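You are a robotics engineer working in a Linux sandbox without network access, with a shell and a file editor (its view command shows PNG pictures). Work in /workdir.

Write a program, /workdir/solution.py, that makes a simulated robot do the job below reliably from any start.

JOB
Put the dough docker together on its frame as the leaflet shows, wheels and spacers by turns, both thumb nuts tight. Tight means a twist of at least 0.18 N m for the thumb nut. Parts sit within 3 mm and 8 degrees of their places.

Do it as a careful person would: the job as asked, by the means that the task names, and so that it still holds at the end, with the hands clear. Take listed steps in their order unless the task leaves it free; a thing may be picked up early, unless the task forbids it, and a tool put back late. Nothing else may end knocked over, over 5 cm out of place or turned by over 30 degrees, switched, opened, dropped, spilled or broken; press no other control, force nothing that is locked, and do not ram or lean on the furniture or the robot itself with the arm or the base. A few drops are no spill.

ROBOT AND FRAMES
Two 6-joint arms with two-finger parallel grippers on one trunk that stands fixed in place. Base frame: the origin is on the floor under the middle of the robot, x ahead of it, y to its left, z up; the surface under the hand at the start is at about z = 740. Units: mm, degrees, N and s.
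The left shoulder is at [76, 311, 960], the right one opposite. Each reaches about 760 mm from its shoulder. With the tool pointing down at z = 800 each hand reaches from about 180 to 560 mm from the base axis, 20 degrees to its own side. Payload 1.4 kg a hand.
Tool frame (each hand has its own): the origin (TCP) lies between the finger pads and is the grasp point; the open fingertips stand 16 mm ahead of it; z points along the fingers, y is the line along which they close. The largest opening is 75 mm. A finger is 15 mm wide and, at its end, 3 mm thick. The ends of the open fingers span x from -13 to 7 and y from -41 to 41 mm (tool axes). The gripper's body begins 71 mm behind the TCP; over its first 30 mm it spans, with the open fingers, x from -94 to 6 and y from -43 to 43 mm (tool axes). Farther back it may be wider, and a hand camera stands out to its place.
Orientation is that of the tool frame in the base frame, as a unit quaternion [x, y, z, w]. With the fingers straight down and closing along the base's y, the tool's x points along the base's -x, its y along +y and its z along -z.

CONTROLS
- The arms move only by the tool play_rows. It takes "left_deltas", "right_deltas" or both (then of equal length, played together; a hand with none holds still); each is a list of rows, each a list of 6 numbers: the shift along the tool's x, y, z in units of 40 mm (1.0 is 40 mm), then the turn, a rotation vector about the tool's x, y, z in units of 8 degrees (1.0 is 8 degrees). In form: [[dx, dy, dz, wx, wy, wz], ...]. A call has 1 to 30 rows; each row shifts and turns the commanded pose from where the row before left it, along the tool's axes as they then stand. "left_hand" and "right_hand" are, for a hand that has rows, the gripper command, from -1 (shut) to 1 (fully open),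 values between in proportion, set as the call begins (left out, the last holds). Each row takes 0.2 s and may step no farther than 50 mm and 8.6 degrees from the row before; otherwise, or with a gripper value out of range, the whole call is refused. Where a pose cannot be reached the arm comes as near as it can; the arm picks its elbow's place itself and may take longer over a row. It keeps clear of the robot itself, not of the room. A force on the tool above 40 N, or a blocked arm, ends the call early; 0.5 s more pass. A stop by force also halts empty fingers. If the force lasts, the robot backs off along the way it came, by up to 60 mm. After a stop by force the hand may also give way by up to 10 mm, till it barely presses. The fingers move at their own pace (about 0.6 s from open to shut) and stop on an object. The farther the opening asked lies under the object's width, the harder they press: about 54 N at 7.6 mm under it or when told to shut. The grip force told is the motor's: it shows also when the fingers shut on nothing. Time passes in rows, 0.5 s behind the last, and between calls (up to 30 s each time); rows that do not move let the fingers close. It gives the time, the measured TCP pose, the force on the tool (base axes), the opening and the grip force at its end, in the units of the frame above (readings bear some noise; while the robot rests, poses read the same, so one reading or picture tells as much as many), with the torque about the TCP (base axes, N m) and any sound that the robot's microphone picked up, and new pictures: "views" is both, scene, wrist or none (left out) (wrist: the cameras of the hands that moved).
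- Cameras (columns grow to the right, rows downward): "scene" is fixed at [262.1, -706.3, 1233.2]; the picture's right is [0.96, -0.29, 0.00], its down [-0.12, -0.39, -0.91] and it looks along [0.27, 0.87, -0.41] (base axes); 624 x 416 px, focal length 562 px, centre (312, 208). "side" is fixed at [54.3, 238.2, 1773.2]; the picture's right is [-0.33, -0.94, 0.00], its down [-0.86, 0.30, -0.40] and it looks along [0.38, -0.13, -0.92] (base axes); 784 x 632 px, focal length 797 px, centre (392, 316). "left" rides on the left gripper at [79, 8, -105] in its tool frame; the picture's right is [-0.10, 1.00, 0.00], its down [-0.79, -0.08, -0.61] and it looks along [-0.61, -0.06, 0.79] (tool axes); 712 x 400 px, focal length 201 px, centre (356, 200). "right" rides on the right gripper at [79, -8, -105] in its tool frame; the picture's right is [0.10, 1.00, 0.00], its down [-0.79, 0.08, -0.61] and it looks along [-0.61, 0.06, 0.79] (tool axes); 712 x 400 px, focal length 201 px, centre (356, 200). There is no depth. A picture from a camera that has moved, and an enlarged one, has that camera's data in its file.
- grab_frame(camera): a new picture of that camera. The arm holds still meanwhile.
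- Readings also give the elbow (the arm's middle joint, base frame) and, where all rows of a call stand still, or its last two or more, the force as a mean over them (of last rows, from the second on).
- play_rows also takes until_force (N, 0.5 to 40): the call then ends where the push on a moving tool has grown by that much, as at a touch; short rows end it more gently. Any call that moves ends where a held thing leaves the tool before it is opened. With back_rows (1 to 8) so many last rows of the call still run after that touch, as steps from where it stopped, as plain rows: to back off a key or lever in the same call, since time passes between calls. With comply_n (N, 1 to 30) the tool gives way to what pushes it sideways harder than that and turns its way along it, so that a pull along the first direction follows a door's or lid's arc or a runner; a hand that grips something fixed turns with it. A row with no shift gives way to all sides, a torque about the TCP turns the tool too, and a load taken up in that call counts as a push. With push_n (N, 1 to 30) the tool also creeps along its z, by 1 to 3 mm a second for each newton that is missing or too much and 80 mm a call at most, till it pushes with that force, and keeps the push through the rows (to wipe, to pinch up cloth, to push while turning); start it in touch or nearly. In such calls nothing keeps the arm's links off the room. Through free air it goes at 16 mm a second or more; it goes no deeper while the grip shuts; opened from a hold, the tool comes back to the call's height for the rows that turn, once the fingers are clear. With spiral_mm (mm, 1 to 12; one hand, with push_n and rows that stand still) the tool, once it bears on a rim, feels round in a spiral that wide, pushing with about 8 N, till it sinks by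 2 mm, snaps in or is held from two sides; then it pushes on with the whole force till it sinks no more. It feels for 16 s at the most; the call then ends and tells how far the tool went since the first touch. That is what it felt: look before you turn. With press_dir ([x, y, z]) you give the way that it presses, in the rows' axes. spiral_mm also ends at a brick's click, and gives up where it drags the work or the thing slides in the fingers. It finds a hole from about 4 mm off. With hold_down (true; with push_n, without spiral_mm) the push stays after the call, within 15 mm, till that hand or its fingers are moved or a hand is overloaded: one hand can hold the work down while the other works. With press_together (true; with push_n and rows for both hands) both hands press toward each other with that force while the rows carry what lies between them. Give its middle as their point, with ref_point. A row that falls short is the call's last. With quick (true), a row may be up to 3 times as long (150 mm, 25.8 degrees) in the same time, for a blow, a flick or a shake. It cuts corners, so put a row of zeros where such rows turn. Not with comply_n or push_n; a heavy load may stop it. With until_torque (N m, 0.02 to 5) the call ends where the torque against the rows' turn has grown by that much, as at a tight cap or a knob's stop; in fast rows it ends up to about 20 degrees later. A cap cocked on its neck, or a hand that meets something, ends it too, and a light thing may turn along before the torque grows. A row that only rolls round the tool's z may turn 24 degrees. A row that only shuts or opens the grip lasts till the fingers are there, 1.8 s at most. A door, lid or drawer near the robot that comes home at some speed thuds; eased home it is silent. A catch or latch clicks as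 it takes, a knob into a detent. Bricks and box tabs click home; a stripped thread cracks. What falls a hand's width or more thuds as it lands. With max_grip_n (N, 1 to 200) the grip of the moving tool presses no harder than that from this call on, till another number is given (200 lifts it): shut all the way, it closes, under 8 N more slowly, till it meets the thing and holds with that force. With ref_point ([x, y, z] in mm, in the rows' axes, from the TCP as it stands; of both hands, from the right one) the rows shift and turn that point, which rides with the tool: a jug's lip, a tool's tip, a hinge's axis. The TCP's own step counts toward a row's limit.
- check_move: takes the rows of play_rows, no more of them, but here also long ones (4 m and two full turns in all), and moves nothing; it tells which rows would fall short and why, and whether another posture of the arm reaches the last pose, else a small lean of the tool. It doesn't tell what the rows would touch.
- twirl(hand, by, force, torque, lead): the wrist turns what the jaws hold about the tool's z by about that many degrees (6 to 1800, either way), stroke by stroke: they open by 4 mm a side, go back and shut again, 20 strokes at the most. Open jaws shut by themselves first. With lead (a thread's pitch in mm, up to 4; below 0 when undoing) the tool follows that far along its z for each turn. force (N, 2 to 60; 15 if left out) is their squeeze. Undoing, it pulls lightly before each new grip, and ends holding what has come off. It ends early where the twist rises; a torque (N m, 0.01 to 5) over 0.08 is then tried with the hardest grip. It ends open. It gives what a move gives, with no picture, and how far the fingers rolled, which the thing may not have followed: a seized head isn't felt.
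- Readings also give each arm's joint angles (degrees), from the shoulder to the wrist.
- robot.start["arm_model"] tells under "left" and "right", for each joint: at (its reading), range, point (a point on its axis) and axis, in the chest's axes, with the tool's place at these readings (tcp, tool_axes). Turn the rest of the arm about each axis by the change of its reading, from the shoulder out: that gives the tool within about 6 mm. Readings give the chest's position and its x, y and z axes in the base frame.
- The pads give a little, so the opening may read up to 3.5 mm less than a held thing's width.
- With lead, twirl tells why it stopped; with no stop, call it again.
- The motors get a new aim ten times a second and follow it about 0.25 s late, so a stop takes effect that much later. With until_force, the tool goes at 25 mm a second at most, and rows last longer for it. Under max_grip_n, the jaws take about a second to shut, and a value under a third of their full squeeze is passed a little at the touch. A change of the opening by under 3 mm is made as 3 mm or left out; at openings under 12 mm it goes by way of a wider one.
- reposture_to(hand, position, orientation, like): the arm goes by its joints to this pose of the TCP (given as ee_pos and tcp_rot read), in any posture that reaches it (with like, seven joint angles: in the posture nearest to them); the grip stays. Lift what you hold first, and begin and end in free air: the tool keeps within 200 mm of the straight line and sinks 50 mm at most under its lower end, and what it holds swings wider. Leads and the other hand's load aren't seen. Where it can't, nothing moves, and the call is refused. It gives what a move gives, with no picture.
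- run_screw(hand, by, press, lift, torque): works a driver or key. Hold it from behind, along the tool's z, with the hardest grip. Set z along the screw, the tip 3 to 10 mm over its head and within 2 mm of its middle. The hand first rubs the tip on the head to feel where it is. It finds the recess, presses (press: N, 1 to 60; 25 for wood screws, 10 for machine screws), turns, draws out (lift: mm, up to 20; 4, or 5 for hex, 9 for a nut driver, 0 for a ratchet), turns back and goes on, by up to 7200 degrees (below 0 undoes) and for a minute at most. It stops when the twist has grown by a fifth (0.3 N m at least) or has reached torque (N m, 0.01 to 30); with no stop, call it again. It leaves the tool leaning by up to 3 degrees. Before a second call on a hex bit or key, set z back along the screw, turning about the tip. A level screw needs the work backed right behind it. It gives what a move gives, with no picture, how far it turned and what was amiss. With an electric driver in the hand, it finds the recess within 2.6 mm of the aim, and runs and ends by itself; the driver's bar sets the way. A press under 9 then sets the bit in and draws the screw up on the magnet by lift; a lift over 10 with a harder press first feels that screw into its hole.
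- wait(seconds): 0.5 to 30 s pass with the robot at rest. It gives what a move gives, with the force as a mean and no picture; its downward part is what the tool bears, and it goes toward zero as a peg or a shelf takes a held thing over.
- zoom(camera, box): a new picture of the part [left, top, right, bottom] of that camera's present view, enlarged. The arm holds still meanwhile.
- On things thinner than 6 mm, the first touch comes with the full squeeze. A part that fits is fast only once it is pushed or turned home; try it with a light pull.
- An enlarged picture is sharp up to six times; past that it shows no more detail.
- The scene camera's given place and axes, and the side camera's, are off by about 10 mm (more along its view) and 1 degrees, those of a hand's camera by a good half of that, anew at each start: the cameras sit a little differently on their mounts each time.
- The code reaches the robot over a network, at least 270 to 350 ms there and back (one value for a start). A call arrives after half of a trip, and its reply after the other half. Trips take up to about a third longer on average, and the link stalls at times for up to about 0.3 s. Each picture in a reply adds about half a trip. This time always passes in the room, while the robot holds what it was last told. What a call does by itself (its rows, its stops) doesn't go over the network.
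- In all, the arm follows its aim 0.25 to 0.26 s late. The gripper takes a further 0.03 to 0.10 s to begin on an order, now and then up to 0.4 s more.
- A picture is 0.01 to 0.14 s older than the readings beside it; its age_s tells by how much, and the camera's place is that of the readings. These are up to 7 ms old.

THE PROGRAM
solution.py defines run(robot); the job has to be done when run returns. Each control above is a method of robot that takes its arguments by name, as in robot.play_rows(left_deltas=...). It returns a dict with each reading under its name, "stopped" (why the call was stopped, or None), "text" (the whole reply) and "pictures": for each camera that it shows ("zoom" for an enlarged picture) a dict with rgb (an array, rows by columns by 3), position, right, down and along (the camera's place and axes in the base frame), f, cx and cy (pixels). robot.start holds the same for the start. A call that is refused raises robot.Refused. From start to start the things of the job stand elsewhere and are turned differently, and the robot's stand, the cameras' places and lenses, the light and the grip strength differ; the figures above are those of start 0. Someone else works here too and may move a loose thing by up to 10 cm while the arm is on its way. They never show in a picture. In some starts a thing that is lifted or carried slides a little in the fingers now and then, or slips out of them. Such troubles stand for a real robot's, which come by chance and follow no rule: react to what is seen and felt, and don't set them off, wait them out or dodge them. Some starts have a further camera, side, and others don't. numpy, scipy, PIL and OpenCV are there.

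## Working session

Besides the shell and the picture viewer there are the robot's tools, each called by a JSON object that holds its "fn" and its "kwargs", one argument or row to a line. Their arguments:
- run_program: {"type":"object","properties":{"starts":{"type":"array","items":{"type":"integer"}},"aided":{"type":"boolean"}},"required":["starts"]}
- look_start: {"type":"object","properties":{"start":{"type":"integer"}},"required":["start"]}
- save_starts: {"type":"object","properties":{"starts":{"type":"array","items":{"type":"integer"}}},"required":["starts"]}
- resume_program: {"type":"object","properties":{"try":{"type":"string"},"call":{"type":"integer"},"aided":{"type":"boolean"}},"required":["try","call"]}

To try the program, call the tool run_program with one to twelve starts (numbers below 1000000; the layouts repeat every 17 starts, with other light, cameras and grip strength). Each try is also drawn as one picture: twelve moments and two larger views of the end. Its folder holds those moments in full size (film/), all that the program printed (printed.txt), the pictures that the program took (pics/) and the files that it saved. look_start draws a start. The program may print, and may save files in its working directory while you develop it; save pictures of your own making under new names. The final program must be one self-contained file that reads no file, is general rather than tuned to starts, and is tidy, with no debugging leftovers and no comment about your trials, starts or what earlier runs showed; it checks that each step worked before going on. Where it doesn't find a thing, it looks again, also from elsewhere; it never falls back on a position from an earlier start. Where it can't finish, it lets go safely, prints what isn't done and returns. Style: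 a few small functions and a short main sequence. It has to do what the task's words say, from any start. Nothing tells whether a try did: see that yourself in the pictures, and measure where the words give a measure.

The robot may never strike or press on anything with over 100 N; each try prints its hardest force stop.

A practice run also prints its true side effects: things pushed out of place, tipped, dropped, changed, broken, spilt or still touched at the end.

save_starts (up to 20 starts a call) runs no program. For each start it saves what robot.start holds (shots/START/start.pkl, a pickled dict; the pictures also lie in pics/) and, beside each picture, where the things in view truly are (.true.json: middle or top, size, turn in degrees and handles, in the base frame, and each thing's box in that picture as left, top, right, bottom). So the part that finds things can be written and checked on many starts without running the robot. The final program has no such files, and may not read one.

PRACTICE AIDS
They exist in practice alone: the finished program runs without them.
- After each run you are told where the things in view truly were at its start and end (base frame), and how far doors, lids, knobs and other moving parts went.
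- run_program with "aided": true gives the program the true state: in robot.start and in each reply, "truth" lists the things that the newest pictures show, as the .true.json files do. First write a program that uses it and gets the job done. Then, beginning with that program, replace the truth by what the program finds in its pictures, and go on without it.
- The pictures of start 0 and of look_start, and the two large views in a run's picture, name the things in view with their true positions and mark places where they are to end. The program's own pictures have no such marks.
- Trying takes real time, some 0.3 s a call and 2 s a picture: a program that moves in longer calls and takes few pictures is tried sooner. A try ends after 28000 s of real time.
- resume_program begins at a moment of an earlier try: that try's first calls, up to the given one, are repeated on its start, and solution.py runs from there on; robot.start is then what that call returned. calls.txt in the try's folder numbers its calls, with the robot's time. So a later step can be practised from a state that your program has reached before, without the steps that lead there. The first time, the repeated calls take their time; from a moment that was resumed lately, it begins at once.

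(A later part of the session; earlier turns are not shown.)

```bash
cd /workdir; cat src/c_models.py src/d_arm.py src/dev.py
```

```text
# ---------------------------------------------------------------- outlines of the things, as seen from an eye

LEANING = pose(rot(30 * DEG * Y))


def nest_outline(eye):
    rows = []
    for s in (-1, 1):
        x, tone = (40.3 * s, LIGHT) if s * eye[0] > 40 else (39.4 * s, WOOD)
        rows.append(line([x, -70, 0], [x, 70, 0], s * X, tone))
        y, tone = (71.0 * s, LIGHT) if s * eye[1] > 71 else (70.8 * s, WOOD)
        rows.append(line([-39, y, 0], [39, y, 0], s * Y, tone))
        rows.append(line([13.3 * s, -39, 0], [13.3 * s, 39, 0], s * X, STEEL))
        rows.append(line([-13, 39.9 * s, 0], [13, 39.9 * s, 0], s * Y, STEEL))
    return np.vstack(rows + [post_outline(eye), flanks([0, ROD_Y, 4], [0, ROD_Y, 92], 3.98, eye, ANY)])


def post_outline(eye):
    edges = box([-4, POST_Y - 4, 2], [4, POST_Y + 4, 86], eye, ANY)
    return edges[abs(edges[:, 5]) > 0.9]


def stud_outline(eye, y):
    foot = circle([0, y, STUD_TOP - 12.4], 3.98, ANY, 32)
    return np.vstack([circle([0, y, STUD_TOP], 3, ANY, 24), flanks([0, y, 97], [0, y, 105], 3.98, eye, ANY, 0.8),
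                      foot[(unit(eye - foot[:, :3]) * foot[:, 6:9]).sum(1) > 0.2]])


def frame_outline(eye):
    return np.vstack([nest_outline(eye), stud_outline(eye, ROD_Y), stud_outline(eye, POST_Y)])


def board_outline(eye):
    return box([-94, -99, -9], [94, 99, 0], eye, WOOD, ANY, 4)


def leaflet_outline(eye):
    """It leans back from its lower edge."""
    up = LEANING[:3, 2]
    return np.vstack([line(-210 * Y, 210 * Y, -up, LIGHT, 4), line(297 * up - 210 * Y, 297 * up + 210 * Y, up, ANY, 12)]
                     + [line(s * 210 * Y, s * 210 * Y + 297 * up, s * Y, ANY, 6) for s in (-1, 1)])


def finger_outline(opening):
    rows = []
    for s in (-1, 1):
        def place(x, thickness, z):
            return x, s * (opening / 2 + thickness), z
        rows += [line(place(5.06, 0.8, 13.6), place(5.06, 2.2, 13.6), X + Z, DARK, 0.3),
                 line(place(5.0, 3.49, 10), place(5.29, 7.62, -13.7), s * Y, DARK, 1.5),
                 line(place(5.29, 7.62, -13.7), place(5.6, 16.34, -35), s * Y, DARK, 1.5),
                 line(place(-7.86, 0, 13.17), place(-40.66, 1.47, -25), -s * Y, DARK, 2)]
    return np.vstack(rows)


def bore(centre, radius, half, eye, tone):
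    """The mouth of a hole on the face that is turned to the eye, if there is one."""
    return circle(centre + np.sign(eye[2]) * half * Z, radius, tone, 32)[:32 * (abs(eye[2]) > half + 8)]


def wheel_outline(eye):
    spikes = []
    for out in rot(np.outer(range(10), 36 * DEG * Z)) @ X:
        view = unit(25.89 * out - eye)
        side = unit(np.cross(view, out))
        end = np.cross(side, view)
        tip = 25.89 * out + 1.77 * end
        spikes += [flanks(18.5 * out, 25.89 * out, (3.17, 1.77), eye, LIGHT, 1.4),
                   line(tip - 0.3 * side, tip + 0.3 * side, end, LIGHT)]
    return np.vstack([clear_of([Solid((17, 6))], np.vstack(spikes), eye), drum(17, 6, eye, LIGHT, 90),
                      bore(0, 4.45, 6, eye, DARK)])


def spacer_outline(eye):
    return np.vstack([drum(9.47, 6.02, eye, GREEN, 64), flanks(-5.3 * Z, 5.3 * Z, 9.47, eye, GREEN, 0.9),
                      bore(0, 4.47, 6.02, eye, DARK)])


def nut_outline(eye):
    """The knob is centred on the origin, with the brass boss below it."""
    lobes = 13.95 - 0.77 * np.maximum(0, np.cos(np.arange(96) * 30 * DEG) + 0.06)
    boss = np.vstack([drum(8, 9.53, eye, WOOD), flanks(-9.53 * Z, -5.5 * Z, 8, eye, WOOD, 0.5)])
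    boss = boss[boss[:, 2] < 0]
    return np.vstack([drum(lobes, 5.5, eye, DARK, 96, 0.93), bore(0, 4.24, 5.5 if eye[2] > 0 else 9.53, eye, ANY),
                      clear_of([Solid((13.3, 5.3))], boss, eye) if eye[2] > -5.5 else boss])


def plate_outline(eye):
    half = np.array([12.7, 38.7, 2.3])
    return np.vstack([box(-half, half, eye, ANY, ANY, 1.7)] + [bore(y * Y, 4.8, 2.37, eye, ANY) for y in (-26, 26)])


def handle_outline(eye):
    """The tube lies along z, the grip along x."""
    half, along = np.array([6.52, 6.52, 42.5]), pose(rot(90 * DEG * Y))
    tube = rounded(box(-half, half, eye, GREEN, step=2.3), 2.6, eye)
    own = at(inv(along), eye)
    end = drum(6.1, 113.4, own, GREEN, 32)
    end = end[end[:, 9:].any(1)]
    grip = np.vstack([flanks(17.9 * Z, 34.1 * Z, (7.75, 11.3), own, GREEN, 2.3),
                      flanks(34.1 * Z, 113.4 * Z, 11.3, own, GREEN, 2.3), rounded(end[end[:, 2] > 0], 5.2, own)])
    mouth = [line(R @ [4.5, -4, 0], R @ [4.5, 4, 0], R @ X, DARK, 1.6) for R in rot(np.outer(range(4), 90 * DEG * Z))]
    mouth = moved(np.vstack(mouth), pose(p=np.sign(eye[2]) * 45.1 * Z))[:20 * (abs(eye[2]) > 70)]
    return np.vstack([clear_of([Solid((11.3, 48), along @ pose(p=60 * Z))], tube, eye),
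                      clear_of([Solid(half + 1)], moved(grip, along), eye), mouth])


# ---------------------------------------------------------------- an arm

JOINTS = [0, 1, 3, 4, 5, 6]
ELBOW_LEAST = 23 * DEG      # the arm is all but straight there
CROSSING = 892.0            # the height above which the hands cross the bench
FRICTION = np.array([0.14, 0.36, 0.16, 0.14, 0.15, 0.16]) * DEG      # how far each joint trails its aim


# Sections of a finger from its tip to its root: place along z, far edge, thickness.
FINGER = [(13.5, -8, 3.2), (-14, -31, 7.6), (-25, -41, 12), (-35, -54, 16.4), (-65, -94, 30)]


def hand_blocks(opening):
    """The fingers and the gripper's body in the tool's axes, as blocks of eight corners."""
    blocks = [corners(pose(p=[-44, 0, -86]), [50, 43, 17]), corners(pose(p=[-44, 0, -170]), [28, 28, 67])]
    for s in (-1, 1):
        cuts = [[(x, s * (opening / 2 + y), z) for x in (far, 5.3) for y in (0, thick)] for z, far, thick in FINGER]
        blocks += [a + b for a, b in zip(cuts, cuts[1:])]
    return np.array(blocks)


@cache
def hand_points(opening):
    """Points all over the hand and its camera, with the margin that each is to keep from things."""
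    blocks = hand_blocks(opening)
    camera = [corners(pose(p=[79, 0, -105]), [13, 21, 13]), corners(pose(p=[25, 0, -112]), [40, 8, 6])]
    points = np.vstack([skin(blocks[0], 12), skin(blocks[1], 22)] + [skin(b, 9) for b in [*blocks[2:], *camera]])
    points = points[np.unique(np.round(points / (5, 3, 5)), axis=0, return_index=True)[1]]
    return points, np.interp(points[:, 2], [-70, -20, 5], [2.5, 0.5, -1.5])


def in_plane(v, out):
    """Vectors in an arm's upright plane, as complex numbers: height + outwards * i."""
    return v[..., 2] + 1j * (v * out).sum(-1)


class Arm:
    """One arm with its camera. Poses are true ones: the readings corrected by the calibration."""

    def __init__(self, robot, side):
        self.robot, self.side = robot, side
        start, model = robot.start, robot.start['arm_model'][side]
        chest = pose(np.array(start['chest axes']).T, start['chest position'])
        self.zero = np.array(model['at'])[JOINTS] * DEG
        self.limits = np.array(model['range'])[JOINTS].T * DEG
        self.limits[0, 2] = ELBOW_LEAST
        self.points = apply(chest, np.array(model['point'])[JOINTS])
        self.axes = unit(np.array(model['axis'])[JOINTS] @ chest[:3, :3].T)
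        self.home = chest @ pose(Rotation.from_matrix(np.array(model['tool_axes']).T).as_matrix(), model['tcp'])
        self.base, self.out = self.points[0] * [1, 1, 0], np.cross(self.axes[1], Z)
        wrist = self.points[4] + (self.points[5] - self.points[4]) @ self.axes[4] * self.axes[4]
        bends = in_plane(np.vstack([self.points[1:4], wrist]) - self.base, self.out)
        self.wrist, self.shoulder, self.links = at(inv(self.home), wrist), bends[0], np.diff(bends)
        self.offsets, self.lead, self.sag = np.zeros((3, 6))
        self.take(start)
        self.target, self.aim = self.angles(self.read_pose), self.read_pose
        self.lens = Picture(start['pictures'][side])
        self.mount = self.nominal_mount = inv(self.read_pose) @ self.lens.read_pose

    def take(self, reply):
        self.read_pose = pose(Rotation.from_quat(reply[self.side + '_tcp_rot']).as_matrix(),
                              reply[self.side + '_ee_pos'])
        self.opening, self.reply = reply[self.side + '_grip_width'], reply

    # kinematics

    def forward(self, q):
        """The tool's pose at these joint angles."""
        T, turns = np.eye(4), rot((q - self.zero)[..., None] * self.axes)
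        for k, point in enumerate(self.points):
            T = T @ pose(turns[..., k, :, :], point - turns[..., k, :, :] @ point)
        return T @ self.home

    def angles(self, goal):
        """The joint angles for tool poses; the arm is stretched out where they are too far away."""
        wrist = at(goal, self.wrist) - self.base
        out = unit(wrist * [1, 1, 0])
        way = np.exp(1j * np.angle(in_plane(goal[..., :3, 2], out)))
        upper, fore, last = abs(self.links)
        span = in_plane(wrist, out) - last * way - self.shoulder
        cos = (upper ** 2 + abs(span) ** 2 - fore ** 2) / (2 * upper * abs(span))
        elbow = upper * span / abs(span) * np.exp(-1j * np.arccos(np.clip(cos, -1, 1)))
        pitches = np.angle(np.stack([elbow, span - elbow, way], -1) / self.links)
        swivel = (bearing(out) - bearing(self.out))[..., None] * self.axes[0, 2]
        arm = rot(swivel * self.axes[0]) @ rot(pitches[..., 2:] * self.axes[1])
        rest = np.swapaxes(arm, -1, -2) @ goal[..., :3, :3] @ self.home[:3, :3].T
        yaw = angle_about(self.axes[4], self.axes[5], rest @ self.axes[5])
        roll = angle_about(self.axes[5], self.axes[4] @ rest, self.axes[4])
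        turns = np.concatenate([swivel, np.diff(pitches, prepend=0), np.stack([yaw, roll], -1)], -1)
        middle = self.limits.mean(0)
        return middle + wrap(self.zero + turns - middle)

    def room(self, goal):
        """How far the joints stay from their limits at these true poses; below zero is out of reach."""
        q = self.angles(goal) - self.offsets
        return np.minimum(q - self.limits[0], self.limits[1] - q).min(-1)

    def azimuth(self, point):
        return bearing(point - self.base)

    @property
    def pose(self):
        return self.forward(self.angles(self.read_pose) + self.offsets)

    @property
    def goal(self):
        return self.forward(self.target + self.offsets)

    @property
    def miss(self):
        return (self.pose - self.goal)[:3, 3]

    # motion

    def command(self, rows, opening=None, **options):
        if opening is not None:
            options[self.side + '_hand'] = float(np.clip(opening / 37.5 - 1, -1, 1))
        self.take(self.robot.play_rows(**{self.side + '_deltas': np.round(rows, 6).tolist()}, **options))
        stopped = self.reply['stopped'] or 'out of reach' in self.reply['text'] and 'out of reach'
        if stopped:
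            self.target, self.aim = self.angles(self.read_pose), self.read_pose
            if 'until_torque' not in options:
                raise Trouble(f'the {self.side} arm was stopped: {stopped}')
        return not stopped

    def play(self, path, free=True, **options):
        """Goes through these true poses, a row each, aiming off for friction and sag; tells whether all ran.

        After a free move, what it fell short by is taken into the sag.
        """
        for first in range(0, len(path), 30):
            aims = [self.aim]
            angles = self.angles(np.asarray(path[first:first + 30])) - self.offsets
            for q in np.clip(angles, self.limits[0] + 2 * DEG, self.limits[1] - 2 * DEG):
                self.lead = np.clip(self.lead + 3 * (q - self.target), -FRICTION, FRICTION)
                self.target, T = q, self.forward(q + self.lead)
                aims.append(pose(rot(self.sag[3:]) @ T[:3, :3], T[:3, 3] + self.sag[:3]))
            aims, self.aim = np.array(aims), aims[-1]
            JOINTLOG(self, self.angles(aims), free)
            if not self.command(twist(inv(aims[:-1]) @ aims[1:]) / np.repeat([40, 8 * DEG], 3), **options):
                return False
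            JOINTLOG(self)
        if free:
            short = np.r_[-self.miss, rotvec(self.goal[:3, :3] @ self.pose[:3, :3].T)]
            most = np.repeat([6, DEG], 3)
            self.sag += np.clip(0.2 * norm(self.miss), 0.3, 0.8) * np.clip(short, -most, most)
        return True

    def move(self, *goals, mm=30, deg=6, **options):
        """Goes straight through the goals, in rows of about that size."""
        path = [self.goal]
        for goal in goals:
            path += list(between(path[-1], goal, mm, deg))
        return self.play(path[1:], **options)

    def settle(self, within=1.0, tries=4):
        """Makes up for what is left of the way."""
        for _ in range(tries):
            if norm(self.miss) > within:
                self.move(self.goal)

    def arc(self, start, goal):
        """Poses along the straight line of the joint angles."""
        a, b = self.angles(start), self.angles(goal)
        return self.forward(np.linspace(a, b, int(2 + abs(b - a).max() / (15 * DEG))))

    def swing(self, goal, **options):
        return self.move(*self.arc(self.goal, goal)[1:], mm=38, deg=7, **options)

    def raised(self, T, by):
        """This much higher, and as much nearer to the robot as the arm's reach demands."""
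        T = shifted(T, max(by, 0) * Z)
        for _ in range(50):
            if self.angles(T)[2] - self.offsets[2] > ELBOW_LEAST + 2 * DEG:
                break
            T = shifted(T, 4 * unit((self.base - T[:3, 3]) * [1, 1, 0]))
        return T

    def travel(self, goal, load=np.zeros((1, 3)), opening=None):
        """Goes up, across above the frame's studs and down to the goal; load is points that ride along."""
        points = np.vstack([hand_points(75)[0], load])

        def clear(T):
            return self.raised(T, CROSSING - apply(T, points)[:, 2].min())

        start = self.goal
        if norm((goal - start)[:2, 3]) < 12 and norm(twist(inv(start) @ goal)[3:]) < 6 * DEG:
            marks = []
        else:
            marks = [self.raised(start, min(40, (clear(start) - start)[2, 3]))]
            marks += [clear(T) for T in self.arc(clear(start), clear(goal))]
        self.move(*marks, goal, mm=36, deg=7, opening=opening)

    def grip(self, opening, rows=3, **options):
        self.command(np.zeros((rows, 6)), opening, **options)

    # seeing

    @property
    def camera(self):
        return self.pose @ self.mount

    def look(self, points=None, with_hand=False):
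        """A picture, enlarged on these points, with the camera's true pose; it waits for the arm to rest."""
        box = np.r_[0, 0, self.lens.size]
        if points is not None:
            pixels = np.clip(self.lens.project(apply(inv(self.camera), points)), 0, self.lens.size)
            size = self.lens.size * np.clip((np.ptp(pixels, axis=0) / self.lens.size).max(), 1 / 6, 1)
            corner = np.clip((pixels.min(0) + pixels.max(0) - size) / 2, 0, self.lens.size - size)
            box = np.r_[corner, corner + size]
        for _ in range(4):
            picture = Picture(self.robot.zoom(camera=self.side, box=box.tolist())['pictures']['zoom'])
            before, self.read_pose = self.read_pose, picture.read_pose @ inv(self.nominal_mount)
            if norm(before[:3, 3] - self.read_pose[:3, 3]) < 1:
                break
        picture.joints, picture.pose = self.angles(self.read_pose), self.camera
        for piece in [] if with_hand else hand_blocks(self.opening):
            picture.hide(apply(inv(self.mount), piece))
        return picture


import pickle,time
from PIL import Image
np.set_printoptions(precision=2,suppress=True,linewidth=200)
def DBG(*a):
    with open('log.txt','a') as f: print(*[('%.2f'%x if isinstance(x,(float,np.floating)) else x) for x in a],file=f)
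def truth(robot,word,reply=None):
    return [t for t in (reply or robot.start)['truth'] if word in t['name']]
def fixed_zoom(robot,cam,c,half,name=None):
    p=Picture(robot.start['pictures'][cam]);u=p.project(apply(inv(p.read_pose),corners(pose(p=c),half)))
    size=p.size*np.clip((np.ptp(u,axis=0)/p.size).max(),1/6,1);k=np.clip((u.min(0)+u.max(0)-size)/2,0,p.size-size)
    r=robot.zoom(camera=cam,box=np.r_[k,k+size].tolist())
    if name:Image.fromarray(r['pictures']['zoom']['rgb']).save(name+'.png')
    return r
def draw(pic,T,model,scale=1,im=None,col=(255,0,255)):
    if im is None: im=cv2.resize(pic.rgb.astype(np.uint8),None,fx=scale,fy=scale,interpolation=cv2.INTER_CUBIC)
    u,n=contour(pic,T,model(inv(T)[:3,3]))
    for p in u[pic.shows(u)]:cv2.circle(im,tuple(np.round(((p+.5)*scale-.5)*16).astype(int)),10,col,-1,cv2.LINE_AA,4)
    return im
def save(pic,name): Image.fromarray(pic if isinstance(pic,np.ndarray) else pic.rgb.astype(np.uint8)).save(name+'.png')
def keep(pic): 
    d=dict(pic.__dict__);d['rgb']=pic.rgb.astype(np.uint8);return d
def revive(d):
    p=Picture.__new__(Picture);p.__dict__.update(d);p.rgb=d['rgb'].astype(np.float32);p.__dict__.setdefault('free',np.pad(np.ones(p.size[::-1]-8,np.uint8),4));return p
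def dump_state(arms,nest,name='state.pkl'):
    pickle.dump(dict(nest=nest,arms={a.side:{k:(keep(v) if k=='lens' else v) for k,v in a.__dict__.items() if k not in('robot','reply')} for a in arms}),open(name,'wb'))


class Spy:
    """counts calls, keeps the last truth"""
    def __init__(s,r,n=0): s.r=r;s.start=r.start;s.Refused=r.Refused;s.last=r.start;s.n=n;s.t=0
    def __getattr__(s,k):
        def f(**kw):
            x=getattr(s.r,k)(**kw);s.n+=1;s.t=x.get('time',s.t)
            if x.get('truth'):s.last=x
            if x.get('stopped'):DBG('  STOPPED',k,x['stopped'])
            for l in x['text'].split('\n'):
                if 'sound' in l.lower() or 'heard' in l.lower() or 'out of reach' in l:DBG('  SOUND',l)
            return x
        return f
def CHECKPOINT(bench,name):
    r=bench.arms[0].robot
    d=dict(n=r.n,nest=bench.nest,busy=bench.busy and bench.busy.side,things=[(t.kind.name,t.pose,t.loose) for t in bench.things],
           arms={a.side:{k:(keep(v) if k=='lens' else v) for k,v in a.__dict__.items() if k not in('robot','reply')} for a in bench.arms})
    pickle.dump(d,open(f'cp_{name}.pkl','wb'));DBG('CHECKPOINT',name,'call',r.n,'time',r.t)
def RESTORE(path,robot=None):
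    d=pickle.load(open(path,'rb'));arms=[];robot=robot and Spy(robot,d['n'])
    for side,v in d['arms'].items():
        a=Arm.__new__(Arm);a.__dict__.update(v);a.lens=revive(a.lens);a.robot=robot;arms.append(a)
        if a.aim.shape==(6,):
            A,B=a.forward(a.aim),a.forward(a.aim-a.sag);a.aim=A;a.sag=np.r_[(A-B)[:3,3],rotvec(A[:3,:3]@B[:3,:3].T)];a.limits[0,2]=ELBOW_LEAST
        if robot and side+'_ee_pos' in robot.start:a.take(robot.start)
    b=Bench(arms,d['nest']);K={k.name:k for k in [NEST,BOARD,LEAFLET]+PARTS}
    b.things=[Thing(K[n],T,l) for n,T,l in d['things']];b.busy=next((a for a in arms if a.side==d['busy']),None)
    return b
def SHOW(picture,T,outline,name):
    SHOW.n=getattr(SHOW,'n',0)+1
    im=draw(picture,inv(picture.pose)@T,outline) if T is not None else picture.rgb.astype(np.uint8)
    Image.fromarray(im[::-1,::-1].copy()).save(f'v{SHOW.n:03d}_{name}.jpg',quality=88)


def describe(b,p):
    if not np.isfinite(p.cost):return '%s@%d,%d INF'%(p.thing.kind.name[:2],*p.thing.place[:2])
    G=p.thing.pose@p.spin@p.hold
    return '%s@%d,%d %s c%.1f t%d h%d%s'%(p.thing.kind.name[:2],*p.thing.place[:2],p.arm.side[0],p.cost,np.degrees(np.arcsin(-G[2,0])),np.degrees(wrap(bearing(np.cross(G[:3,1],Z))-p.arm.azimuth(G[:3,3]))),'' if p.rest is None else ' ->%d,%d y%d T%d'%(*p.rest[:2,3],np.degrees(bearing(p.rest[:3,0])),np.degrees(np.arccos(p.rest[2,2]))))
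def TRUE_ERROR(d):
    try:
        r=d.arm.robot;word=d.load.kind.name.split()[-1];p=d.load.pose[:3,3]
        n=min(truth(r,word,r.last),key=lambda t:norm(np.array(t['centre'])-p));f=truth(r,'frame',r.last)[0]
        return 'true',(np.array(n['centre'])-np.array(f['centre'])).tolist(),'tilts',n['tilt'],f['tilt']
    except Exception as x:return ''


def JOINTLOG(arm,aims=None,free=None):
    import sys
    if aims is not None:
        f=sys._getframe(2);names=[]
        while f and len(names)<4:names.append(f.f_code.co_name);f=f.f_back
        JOINTLOG.row=dict(side=arm.side,aims=np.array(aims),free=free,target=arm.target.copy(),sag=arm.sag.copy(),lead=arm.lead.copy(),before=arm.angles(arm.read_pose),who=names)
    else:
        with open('joints.pkl','ab') as f:pickle.dump(dict(JOINTLOG.row,read=arm.angles(arm.read_pose),miss=arm.miss,ft=arm.reply[arm.side+'_ft_force'],tq=arm.reply[arm.side+'_wrist_torque'],n=getattr(arm.robot,'n',0)),f)
```

```bash
cd /workdir; cat src/e_calib.py src/f_kinds.py src/g_see.py
```

```text
# ---------------------------------------------------------------- calibration

# Views of the nest: towards it and sideways (mm), height above it, heading and tilt (degrees).
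CALIBRATION_VIEWS = [(-130, 0, 200, 0, 20), (-140, 90, 150, -35, 22), (-150, 0, 80, 0, 18), (-190, 0, 130, 0, 42),
                     (-140, -90, 150, 35, 22), (-80, -40, 170, 0, 24), (-130, 40, 120, 10, 35)]


def sight_nest(arm, nest, doubt):
    """A picture with the nest's pose in it, or None; doubt is how far off it may look (radians)."""
    picture = arm.look(corners(shifted(nest, 10 * Z), np.array([45, 75, 25]) + 150 * doubt))
    T = slide(nest_outline, picture, inv(picture.pose) @ nest, picture.f * doubt)
    for reaches in ((20, 14, 9, 5), (9, 5, 3, 3)):
        T, share, information = fit(nest_outline, picture, T, [30, 30, 30, 0.2, 0.2, 0.2], reaches)
    return (arm, picture, T, information) if share > 0.6 else None


def sight_fingers(arm):
    """The tool's pose in the camera, from the outline of the open fingers; or None."""
    picture = arm.look(apply(arm.pose, [(x, y, z) for y in (-62, 62) for x, z in ((25, 20), (-25, -25))]), True)
    outline, nominal, fits = finger_outline(arm.opening), inv(arm.nominal_mount), []
    for depth in (0, -6, 6, -12, 12):
        T = shifted(nominal, depth * Z)
        T[:3, 3] = slide(lambda eye: outline, picture, T, 0.1 * picture.f)[:3, 3]
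        fits.append(fit(lambda eye: outline, picture, T, np.repeat([8, 0.008], 3), (20, 14, 9, 5, 3, 3)))
    T, share, _ = max(fits, key=lambda result: result[1])
    DBG('fingers', [round(f[1], 2) for f in fits], twist(inv(arm.nominal_mount) @ inv(T))[:3])
    return T if share > 0.7 else None


def adjust(arms, nest, sightings, fingers):
    """Finds the joint offsets, the cameras' mounts and the nest's place that agree best with all views."""
    slack = np.diag(np.repeat([0.7, 0.15 * DEG], 3) ** 2)
    scales = [np.linalg.cholesky(inv(inv(information) + slack)).T for *_, information in sightings]

    def unpack(x):
        place = shifted(nest @ pose(rot(x[2] * Z)), [x[0], x[1], 0])
        return place, {arm: (part[:6], arm.nominal_mount @ untwist(part[6:]))
                       for arm, part in zip(arms, x[3:].reshape(-1, 12))}

    def misfit(x):
        place, own = unpack(x)
        views = [scale @ twist(inv(arm.forward(picture.joints + own[arm][0]) @ own[arm][1] @ T) @ place)
                 for (arm, picture, T, _), scale in zip(sightings, scales)]
        tips = [twist(inv(T) @ inv(own[arm][1])) / np.repeat([0.15, 0.01], 3) for arm, T in fingers]
        return np.concatenate(views + tips + [x / spread])

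    spread = np.r_[50, 50, 0.1, np.tile(np.repeat([0.02, 0.04, 5, 0.01], [1, 5, 3, 3]), len(arms))]
    result = least_squares(misfit, 0 * spread, x_scale=spread, loss='soft_l1', f_scale=2, max_nfev=15)
    place, own = unpack(result.x)
    for arm in arms:
        arm.offsets, arm.mount = own[arm]
    DBG('calib', result.x[:3], [np.degrees(a.offsets) for a in arms], 'rms', result.fun[:6 * len(sightings)].std())
    return place


def calibrate(arms, nest):
    """Looks at the nest from several sides with each arm; returns its exact place."""
    sightings, fingers = [], []
    for arm in arms:
        azimuth = arm.azimuth(nest[:3, 3])
        own = []
        for ahead, aside, up, heading, tilt in CALIBRATION_VIEWS:
            spot = nest[:3, 3] + rot(azimuth * Z) @ [ahead, aside, up]
            arm.swing(pointing(spot, azimuth + heading * DEG, tilt * DEG), opening=75)
            if arm not in dict(fingers) and (T := sight_fingers(arm)) is not None:
                fingers.append((arm, T))
            if sighting := sight_nest(arm, nest, 0.05 if own else 0.17):
                own.append(sighting)
                if len(own) == 1:
                    nest = adjust(arms, nest, sightings + own, fingers)
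        if len(own) < 4 or arm not in dict(fingers):
            raise Trouble(f'the {arm.side} arm could not be calibrated')
        sightings += own
        nest = adjust(arms, nest, sightings, fingers)
        park(arm)
    return nest


def park(arm):
    azimuth = np.sign(arm.base[1]) * 12 * DEG
    arm.travel(pointing(arm.base + rot(azimuth * Z) @ [230, 0, 990], azimuth, 10 * DEG))


# ---------------------------------------------------------------- the kinds of things

PAD = np.array([-1.5, 0, 7])        # the middle of the fingers' pads, in the tool's axes
TILTS = (-28, -15, 0, 15, 25, 32, 38, 43, 47, 51)
ALL_ROUND = range(0, 360, 45)


@dataclass(eq=False)
class Kind:
    name: str
    count: int
    outline: object
    colour: tuple               # how much lighter, browner and greener than the table it is
    patch: float                # the radius of a patch of this colour
    solids: list
    guesses: np.ndarray         # ways in which it may be found lying at the origin
    turn: tuple                 # how far it may be turned from these, about its own axes
    spins: np.ndarray = None    # turns about its own axes that leave it the same
    holds: np.ndarray = None    # poses of the tool in its own axes
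    rests: np.ndarray = None    # ways in which it may be set down at the origin
    width: float = 0            # between the fingers
    mouth: float = 0            # the height of its hole's lower end
    squeeze: float = 25

    def __post_init__(self):
        self.hull = np.vstack([solid.points() for solid in self.solids])
        self.radius, self.opening = norm(self.hull, axis=1).max(), self.width + 9


@dataclass(eq=False)
class Thing:
    kind: Kind
    pose: np.ndarray
    loose: bool = True

    @property
    def place(self):
        return self.pose[:3, 3]

    @property
    def solids(self):
        return [solid.placed(self.pose) for solid in self.kind.solids]

    @property
    def hull(self):
        return apply(self.pose, self.kind.hull)


def pinches(place, headings, tilts=TILTS):
    """Poses of the tool with a pad on either side of a place, the pads' lowest corners at its height."""
    heading, tilt = (a.ravel() * DEG for a in np.meshgrid(headings, tilts))
    pads = place + np.outer(6.5 * (abs(np.sin(tilt)) + np.cos(tilt)), Z)
    return pointing(pads, heading, tilt) @ pose(p=-PAD)


def lying(height, yaws=(0,), roll=0):
    """Poses at this height over the origin, rolled about x and then turned about z (degrees)."""
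    return pose(rot(np.outer(yaws, DEG * Z)) @ rot(roll * DEG * X), height * Z)


NEST = Kind(
    'frame', 1, nest_outline, (0.2, 0.45, 0), 60, guesses=lying(NEST_HEIGHT, (0, -12, 12)), turn=(0.1, 0.1, 0.2),
    solids=[block(-9.5 * Z, (40, 71, 9.5)), block(-17 * Z, (12, 95, 2)),
            block((0, ROD_Y, 54), (4, 54)), block((0, POST_Y, 54), (4, 4, 54))])
BOARD = Kind(
    'board', 1, board_outline, (0.1, 0.5, 0), 100, guesses=lying(10, (0, -12, 12, -24, 24)), turn=(0.002, 0.002, 0.2),
    solids=[block(-5 * Z, (95, 100, 5)), block((58, -16, 16), (13, 6, 17)), block((55, 70, 9), (4, 4, 9)),
            block((-50, 26, 4), (21, 4, 5)), block((-50, 74, 4), (21, 4, 5))])
LEAFLET = Kind(
    'leaflet', 1, leaflet_outline, (0.5, 0, 0), 100, guesses=lying(0, (0, -6, 6)), turn=(0.003, 0.01, 0.1),
    solids=[block((1, 0, 149), (2, 210, 148)).placed(LEANING), block((150, 0, 20), (110, 210, 20))])
WHEEL = Kind(
    'wheel', 4, wheel_outline, (0.65, 0, 0), 20, [Solid((17, 6)), Solid((27.5, 2.5))],
    guesses=lying(6, (0, 12, 24)), turn=(0.05, 0.05, 0.3),
    spins=spins(10), holds=pinches(0.5 * Z, (0, -8, 8)), rests=lying(6, (0, 18)), width=34, mouth=-6)
SPACER = Kind(
    'spacer', 3, spacer_outline, (-0.55, -0.1, 0.45), 10, [Solid((9.5, 6))],
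    guesses=np.vstack([lying(6), lying(9.5, range(0, 180, 30), 90)]), turn=(0.08, 0.08, 0.1), spins=spins(24),
    holds=pinches(-4.5 * Z, [0]), rests=np.vstack([lying(6), lying(9.5, ALL_ROUND, 25)]), width=19, mouth=-6)
NUT = Kind(
    'thumb nut', 2, nut_outline, (-1.1, 0, 0), 14, [Solid((14, 5.5)), block(-7.5 * Z, (8, 2))],
    guesses=np.vstack([lying(9.5, (0, 15, 30)), lying(14, ALL_ROUND, 50), lying(14, ALL_ROUND, 90),
                       lying(5.5, (0, 22), 180)]), turn=(0.2, 0.2, 0.3),
    spins=spins(8), holds=pinches(-6.5 * Z, (0, 15, 30)), width=28, mouth=-9.5,
    rests=np.vstack([lying(9.5), lying(12, ALL_ROUND[::2], 24), lying(14, ALL_ROUND[::2], 90)]))
PLATE = Kind(
    'side plate', 1, plate_outline, (0.35, 0, 0), 20, [Solid((13, 39, 2.5))],
    guesses=lying(21.5, (0, -15, 15, -30, 30, -50, 50, -70, 70, 90)), turn=(0.03, 0.03, 0.2),
    spins=spins(2), holds=np.vstack([pinches(z * Z, [90], TILTS[2:]) for z in (-7, -2)]),
    rests=lying(2.5, range(0, 180, 30)), width=26, mouth=-2.5, squeeze=40)
HANDLE = Kind(
    'handle', 1, handle_outline, (-0.55, -0.1, 0.5), 26,
    [Solid((9.1, 9.1, 44.5)), Solid((11.3, 55), pose(rot(90 * DEG * Y), 64 * X))],
    guesses=lying(14, range(0, 360, 20), 90) @ pose(p=-35 * X), turn=(0.1, 0.2, 0.1), spins=spins(2, X),
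    holds=inv(lying(0, roll=90)) @ np.vstack([
        pinches((62, 0, -8.5), (0, 180), (0, 8, 16, -8, -16, -28, 25, 33, 40, 47)), pinches((0, -27, -7), (-90, 90))]),
    rests=lying(11.3, range(0, 360, 30), 90) @ pose(p=-45 * X), width=22.6, mouth=-44.5, squeeze=45)
PARTS = [HANDLE, WHEEL, SPACER, NUT, PLATE]
ROUND = [WHEEL, SPACER, NUT]

# The leaflet's steps: each part and its seat in the nest's axes.
STEPS = [((WHEEL, SPACER)[k % 2], pose(p=(0, ROD_Y, 9 + 12 * k))) for k in range(7)] + [
    (HANDLE, pose(rot(-90 * DEG * Z), (0, POST_Y, 44.5))), (PLATE, pose(p=91.5 * Z)),
    (NUT, pose(p=(0, ROD_Y, 103.5))), (NUT, pose(p=(0, POST_Y, 103.5)))]


# ---------------------------------------------------------------- finding and measuring things

# Views of the bench: azimuth towards the arm's own side (degrees), reach and height (mm), tilt (degrees).
SURVEY_VIEWS = [(-25, 250, 1040, 22), (-12, 430, 1000, 24), (-12, 230, 1030, 0), (14, 330, 1020, 20),
                (-38, 430, 1000, 18), (-20, 480, 1040, 5)]


def view_bench(arm, view):
    azimuth, reach, height, tilt = view
    azimuth *= np.sign(arm.base[1]) * DEG
    arm.travel(pointing(arm.base + rot(azimuth * Z) @ [reach, 0, height], azimuth, tilt * DEG), opening=75)
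    return arm.look()


def patches(picture, kind, low, high):
    """Places on the table between two corners that stand out in the kind's colour, the clearest first."""
    step = 3.0
    grid = np.stack(np.meshgrid(*(np.arange(a, b, step) for a, b in zip(low, high)), [TABLE + 12]), -1)[:, :, 0]
    pixels = picture.project(apply(inv(picture.pose), grid))
    seen, colours = picture.shows(pixels), np.log(picture.sample(pixels) + 8) @ np.transpose([LIGHT, WOOD, GREEN])
    table = np.median(colours[seen & (colours[..., 1] <= np.median(colours[seen, 1]))], 0)
    likeness = np.exp(-np.square((colours - table - kind.colour) / (0.55, 0.27, 0.25)).sum(-1))

    def mean(radius):
        total, weight = (ndimage.gaussian_filter(a * seen, radius / step) for a in (likeness, 1.0))
        return total / (weight + 0.05)

    score = (mean(0.55 * kind.patch) - mean(1.5 * kind.patch)) * seen
    peaks = (score == ndimage.maximum_filter(score, int(2.5 * kind.patch / step))) & (score > 0.1)
    return list(grid[peaks][np.argsort(-score[peaks])] - 12 * Z)


def match(picture, outline, guess, doubt, turn, screens=()):
    """Fits an outline that may lie this far from the guess (mm, radians), behind these solids.

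    Returns its pose and the share of it that was found.
    """
    screens = [solid.placed(inv(guess)) for solid in screens if solid.distance(guess[:3, 3]) < 150]

    def model(eye):
        return clear_of(screens, outline(eye), eye, (-90, 0))

    T = inv(picture.pose) @ guess
    T[:3, 3] = slide(model, picture, T, picture.f * doubt / norm(T[:3, 3]))[:3, 3]
    sigma = np.r_[np.full(3, 0.6 * doubt), np.broadcast_to(turn, 3)]
    T, _, _ = fit(model, picture, T, sigma, (14, 9, 6))
    T, share, _ = fit(model, picture, T, sigma, (5, 3, 3))
    return picture.pose @ T, share


def identify(picture, kind, spot, doubt, screens=(), last=None):
    """The pose of a thing that lies near a spot as it last did or in one of its usual ways; or None."""
    best, most = None, 0.7 if kind is PLATE else 0.58
    for guess in [last] * (last is not None) + list(shifted(kind.guesses, spot)):
        T, share = match(picture, kind.outline, guess, doubt, kind.turn, screens)
        if share > most + 0.02 and -25 < apply(T, kind.hull)[:, 2].min() - TABLE < 45:
            best, most = T, share
        if most > 0.82:
            break
    if best is not None and kind in (WHEEL, SPACER, PLATE) and best[2, 2] < -0.3:
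        best = best @ spins(2, X)[1]
    DBG('  identify', kind.name, spot[:2], most, None if best is None else best[:3, 3])
    SHOW(picture, best, kind.outline, 'id_' + kind.name[:5])
    return best


def close_up(arm, kind, T, doubt):
    return arm.look(np.vstack([apply(shifted(T, d), kind.hull) for d in corners(np.eye(4), (doubt + 3,) * 3)]))


def measure(arm, kind, T, doubt=4, screens=()):
    """The pose of a thing that is close to where it is expected."""
    picture = close_up(arm, kind, T, doubt)
    seen, share = match(picture, lambda eye: toneless(kind.outline(eye)), T, doubt, (0.04, 0.04, 0.06), screens)
    DBG('  measure', kind.name, share, (seen - T)[:3, 3], np.degrees(twist(inv(T) @ seen)[3:]))
    SHOW(picture, seen, kind.outline, 'm_' + kind.name[:5])
    if share < 0.58:
        raise Trouble(f'the {kind.name} is not where it should be')
    return seen


def find_nest(arms):
    for view in SURVEY_VIEWS:
        for arm in arms:
            for spot in patches(view_bench(arm, view), NEST, (250, -350), (750, 350))[:3]:
                picture = arm.look(corners(pose(p=spot), (90, 130, 40)))
                if (T := identify(picture, NEST, spot, 50)) is not None:
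                    return pose(rot(bearing(T[:3, 0]) * Z), [*T[:2, 3], TABLE + NEST_HEIGHT])
            park(arm)
    raise Trouble('the frame was not found')


class Bench:
    """What is known of the things on the table."""

    def __init__(self, arms, nest):
        self.arms, self.nest, self.things = arms, nest, [Thing(NEST, nest, loose=False)]
        self.low, self.high = (225, nest[1, 3] - 295), nest[:2, 3] + (280, 510)
        self.bounds = [block(at(nest, (0, -710, 0)), (600, 400, 12)), block(at(nest, (0, 745, 0)), (600, 200, 600)),
                       block((0, 0, 500), (150, 600, 340))]       # the next job's tray, the wall, the robot
        self.busy = self.load = None        # the arm at work, and what it holds
        self.failed = []                    # poses of the tool that did no good

    def of(self, kind):
        return [thing for thing in self.things if thing.kind is kind]

    def loose(self, kind):
        return [thing for thing in self.of(kind) if thing.loose]

    def solids(self, but=None):
        return self.bounds + [solid for thing in self.things if thing is not but for solid in thing.solids]

    def screens(self, but=None):
        """The solids that may stand in the way of a view."""
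        return [solid for thing in self.things if thing is not but and thing.kind is not BOARD
                for solid in thing.solids]

    def use(self, arm):
        """Gets the other arm out of the way."""
        if self.busy not in (None, arm):
            park(self.busy)
        self.busy = arm

    def grounded(self, kind, T, way=Z, most=7):
        """The pose moved along the way, by the small error that would leave a thing in the air or in the table."""
        hull = apply(T, kind.hull)
        board = [solid for thing in self.of(BOARD) for solid in thing.solids if kind in PARTS]
        gap = min(hull[:, 2].min() - TABLE, clearance(board, hull))
        return shifted(T, -np.clip(gap, -most, most) * way / way[2])

    def candidates(self, picture, kind):
        """Where a thing of this kind may lie, and how far from there."""
        if kind is LEAFLET:
            return [(at(self.nest, (200, 0, -NEST_HEIGHT)), 110)]
        for thing in self.things:
            for solid in thing.solids * (thing.kind is not BOARD):
                picture.hide(apply(inv(picture.pose), solid.points()))
        spots = patches(picture, kind, self.low, self.high)[:kind.count - len(self.of(kind)) + 2]
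        return [(spot, 6 + 0.4 * kind.radius) for spot in spots]

    def survey(self, kinds):
        """Looks from one place after another until all things of these kinds are known."""
        for arm, view in [(arm, view) for half in (SURVEY_VIEWS[:3], SURVEY_VIEWS[3:]) for arm in self.arms
                          for view in half]:
            missing = [kind for kind in kinds if len(self.of(kind)) < kind.count]
            if not missing:
                return
            self.use(arm)
            picture = view_bench(arm, view)
            DBG('view', arm.side, view, [k.name for k in missing])
            for kind in missing:
                for spot, doubt in self.candidates(picture, kind):
                    if len(self.of(kind)) < kind.count:
                        self.inspect(arm, kind, spot, doubt)

    def inspect(self, arm, kind, spot, doubt):
        picture = arm.look(corners(pose(p=spot + 10 * Z), np.array([1, 1, 0.4]) * (kind.radius + doubt)))
        T = identify(picture, kind, spot, doubt, self.screens())
        if T is not None and all(norm(T[:3, 3] - thing.place) > 15 for thing in self.of(kind)):
            T = self.grounded(kind, T, (picture.pose - T)[:3, 3], 15)
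            self.things.append(Thing(kind, T, loose=kind in PARTS))

    def revise(self, arm, thing):
        """Looks anew at a thing and its close neighbours, and returns its pose as this arm sees it."""
        picture = close_up(arm, thing.kind, thing.pose, 22)
        seen = identify(picture, thing.kind, thing.place * [1, 1, 0] + TABLE * Z, 22, self.screens(thing), thing.pose)
        if seen is None:
            self.things.remove(thing)
            raise Trouble(f'a {thing.kind.name} is no longer where it was')
        thing.pose = self.grounded(thing.kind, seen)
        for other in self.things:
            if other is not thing and (other.loose or other.kind is BOARD) and clearance(other.solids, thing.hull) < 30:
                T, share = match(close_up(arm, other.kind, other.pose, 14), other.kind.outline, other.pose, 14,
                                 np.minimum(other.kind.turn, 0.04), self.screens(other))
                DBG('  neighbour', other.kind.name, share, (T - other.pose)[:3, 3])
                if share > 0.5:
                    other.pose = self.grounded(other.kind, T)
        return seen
```

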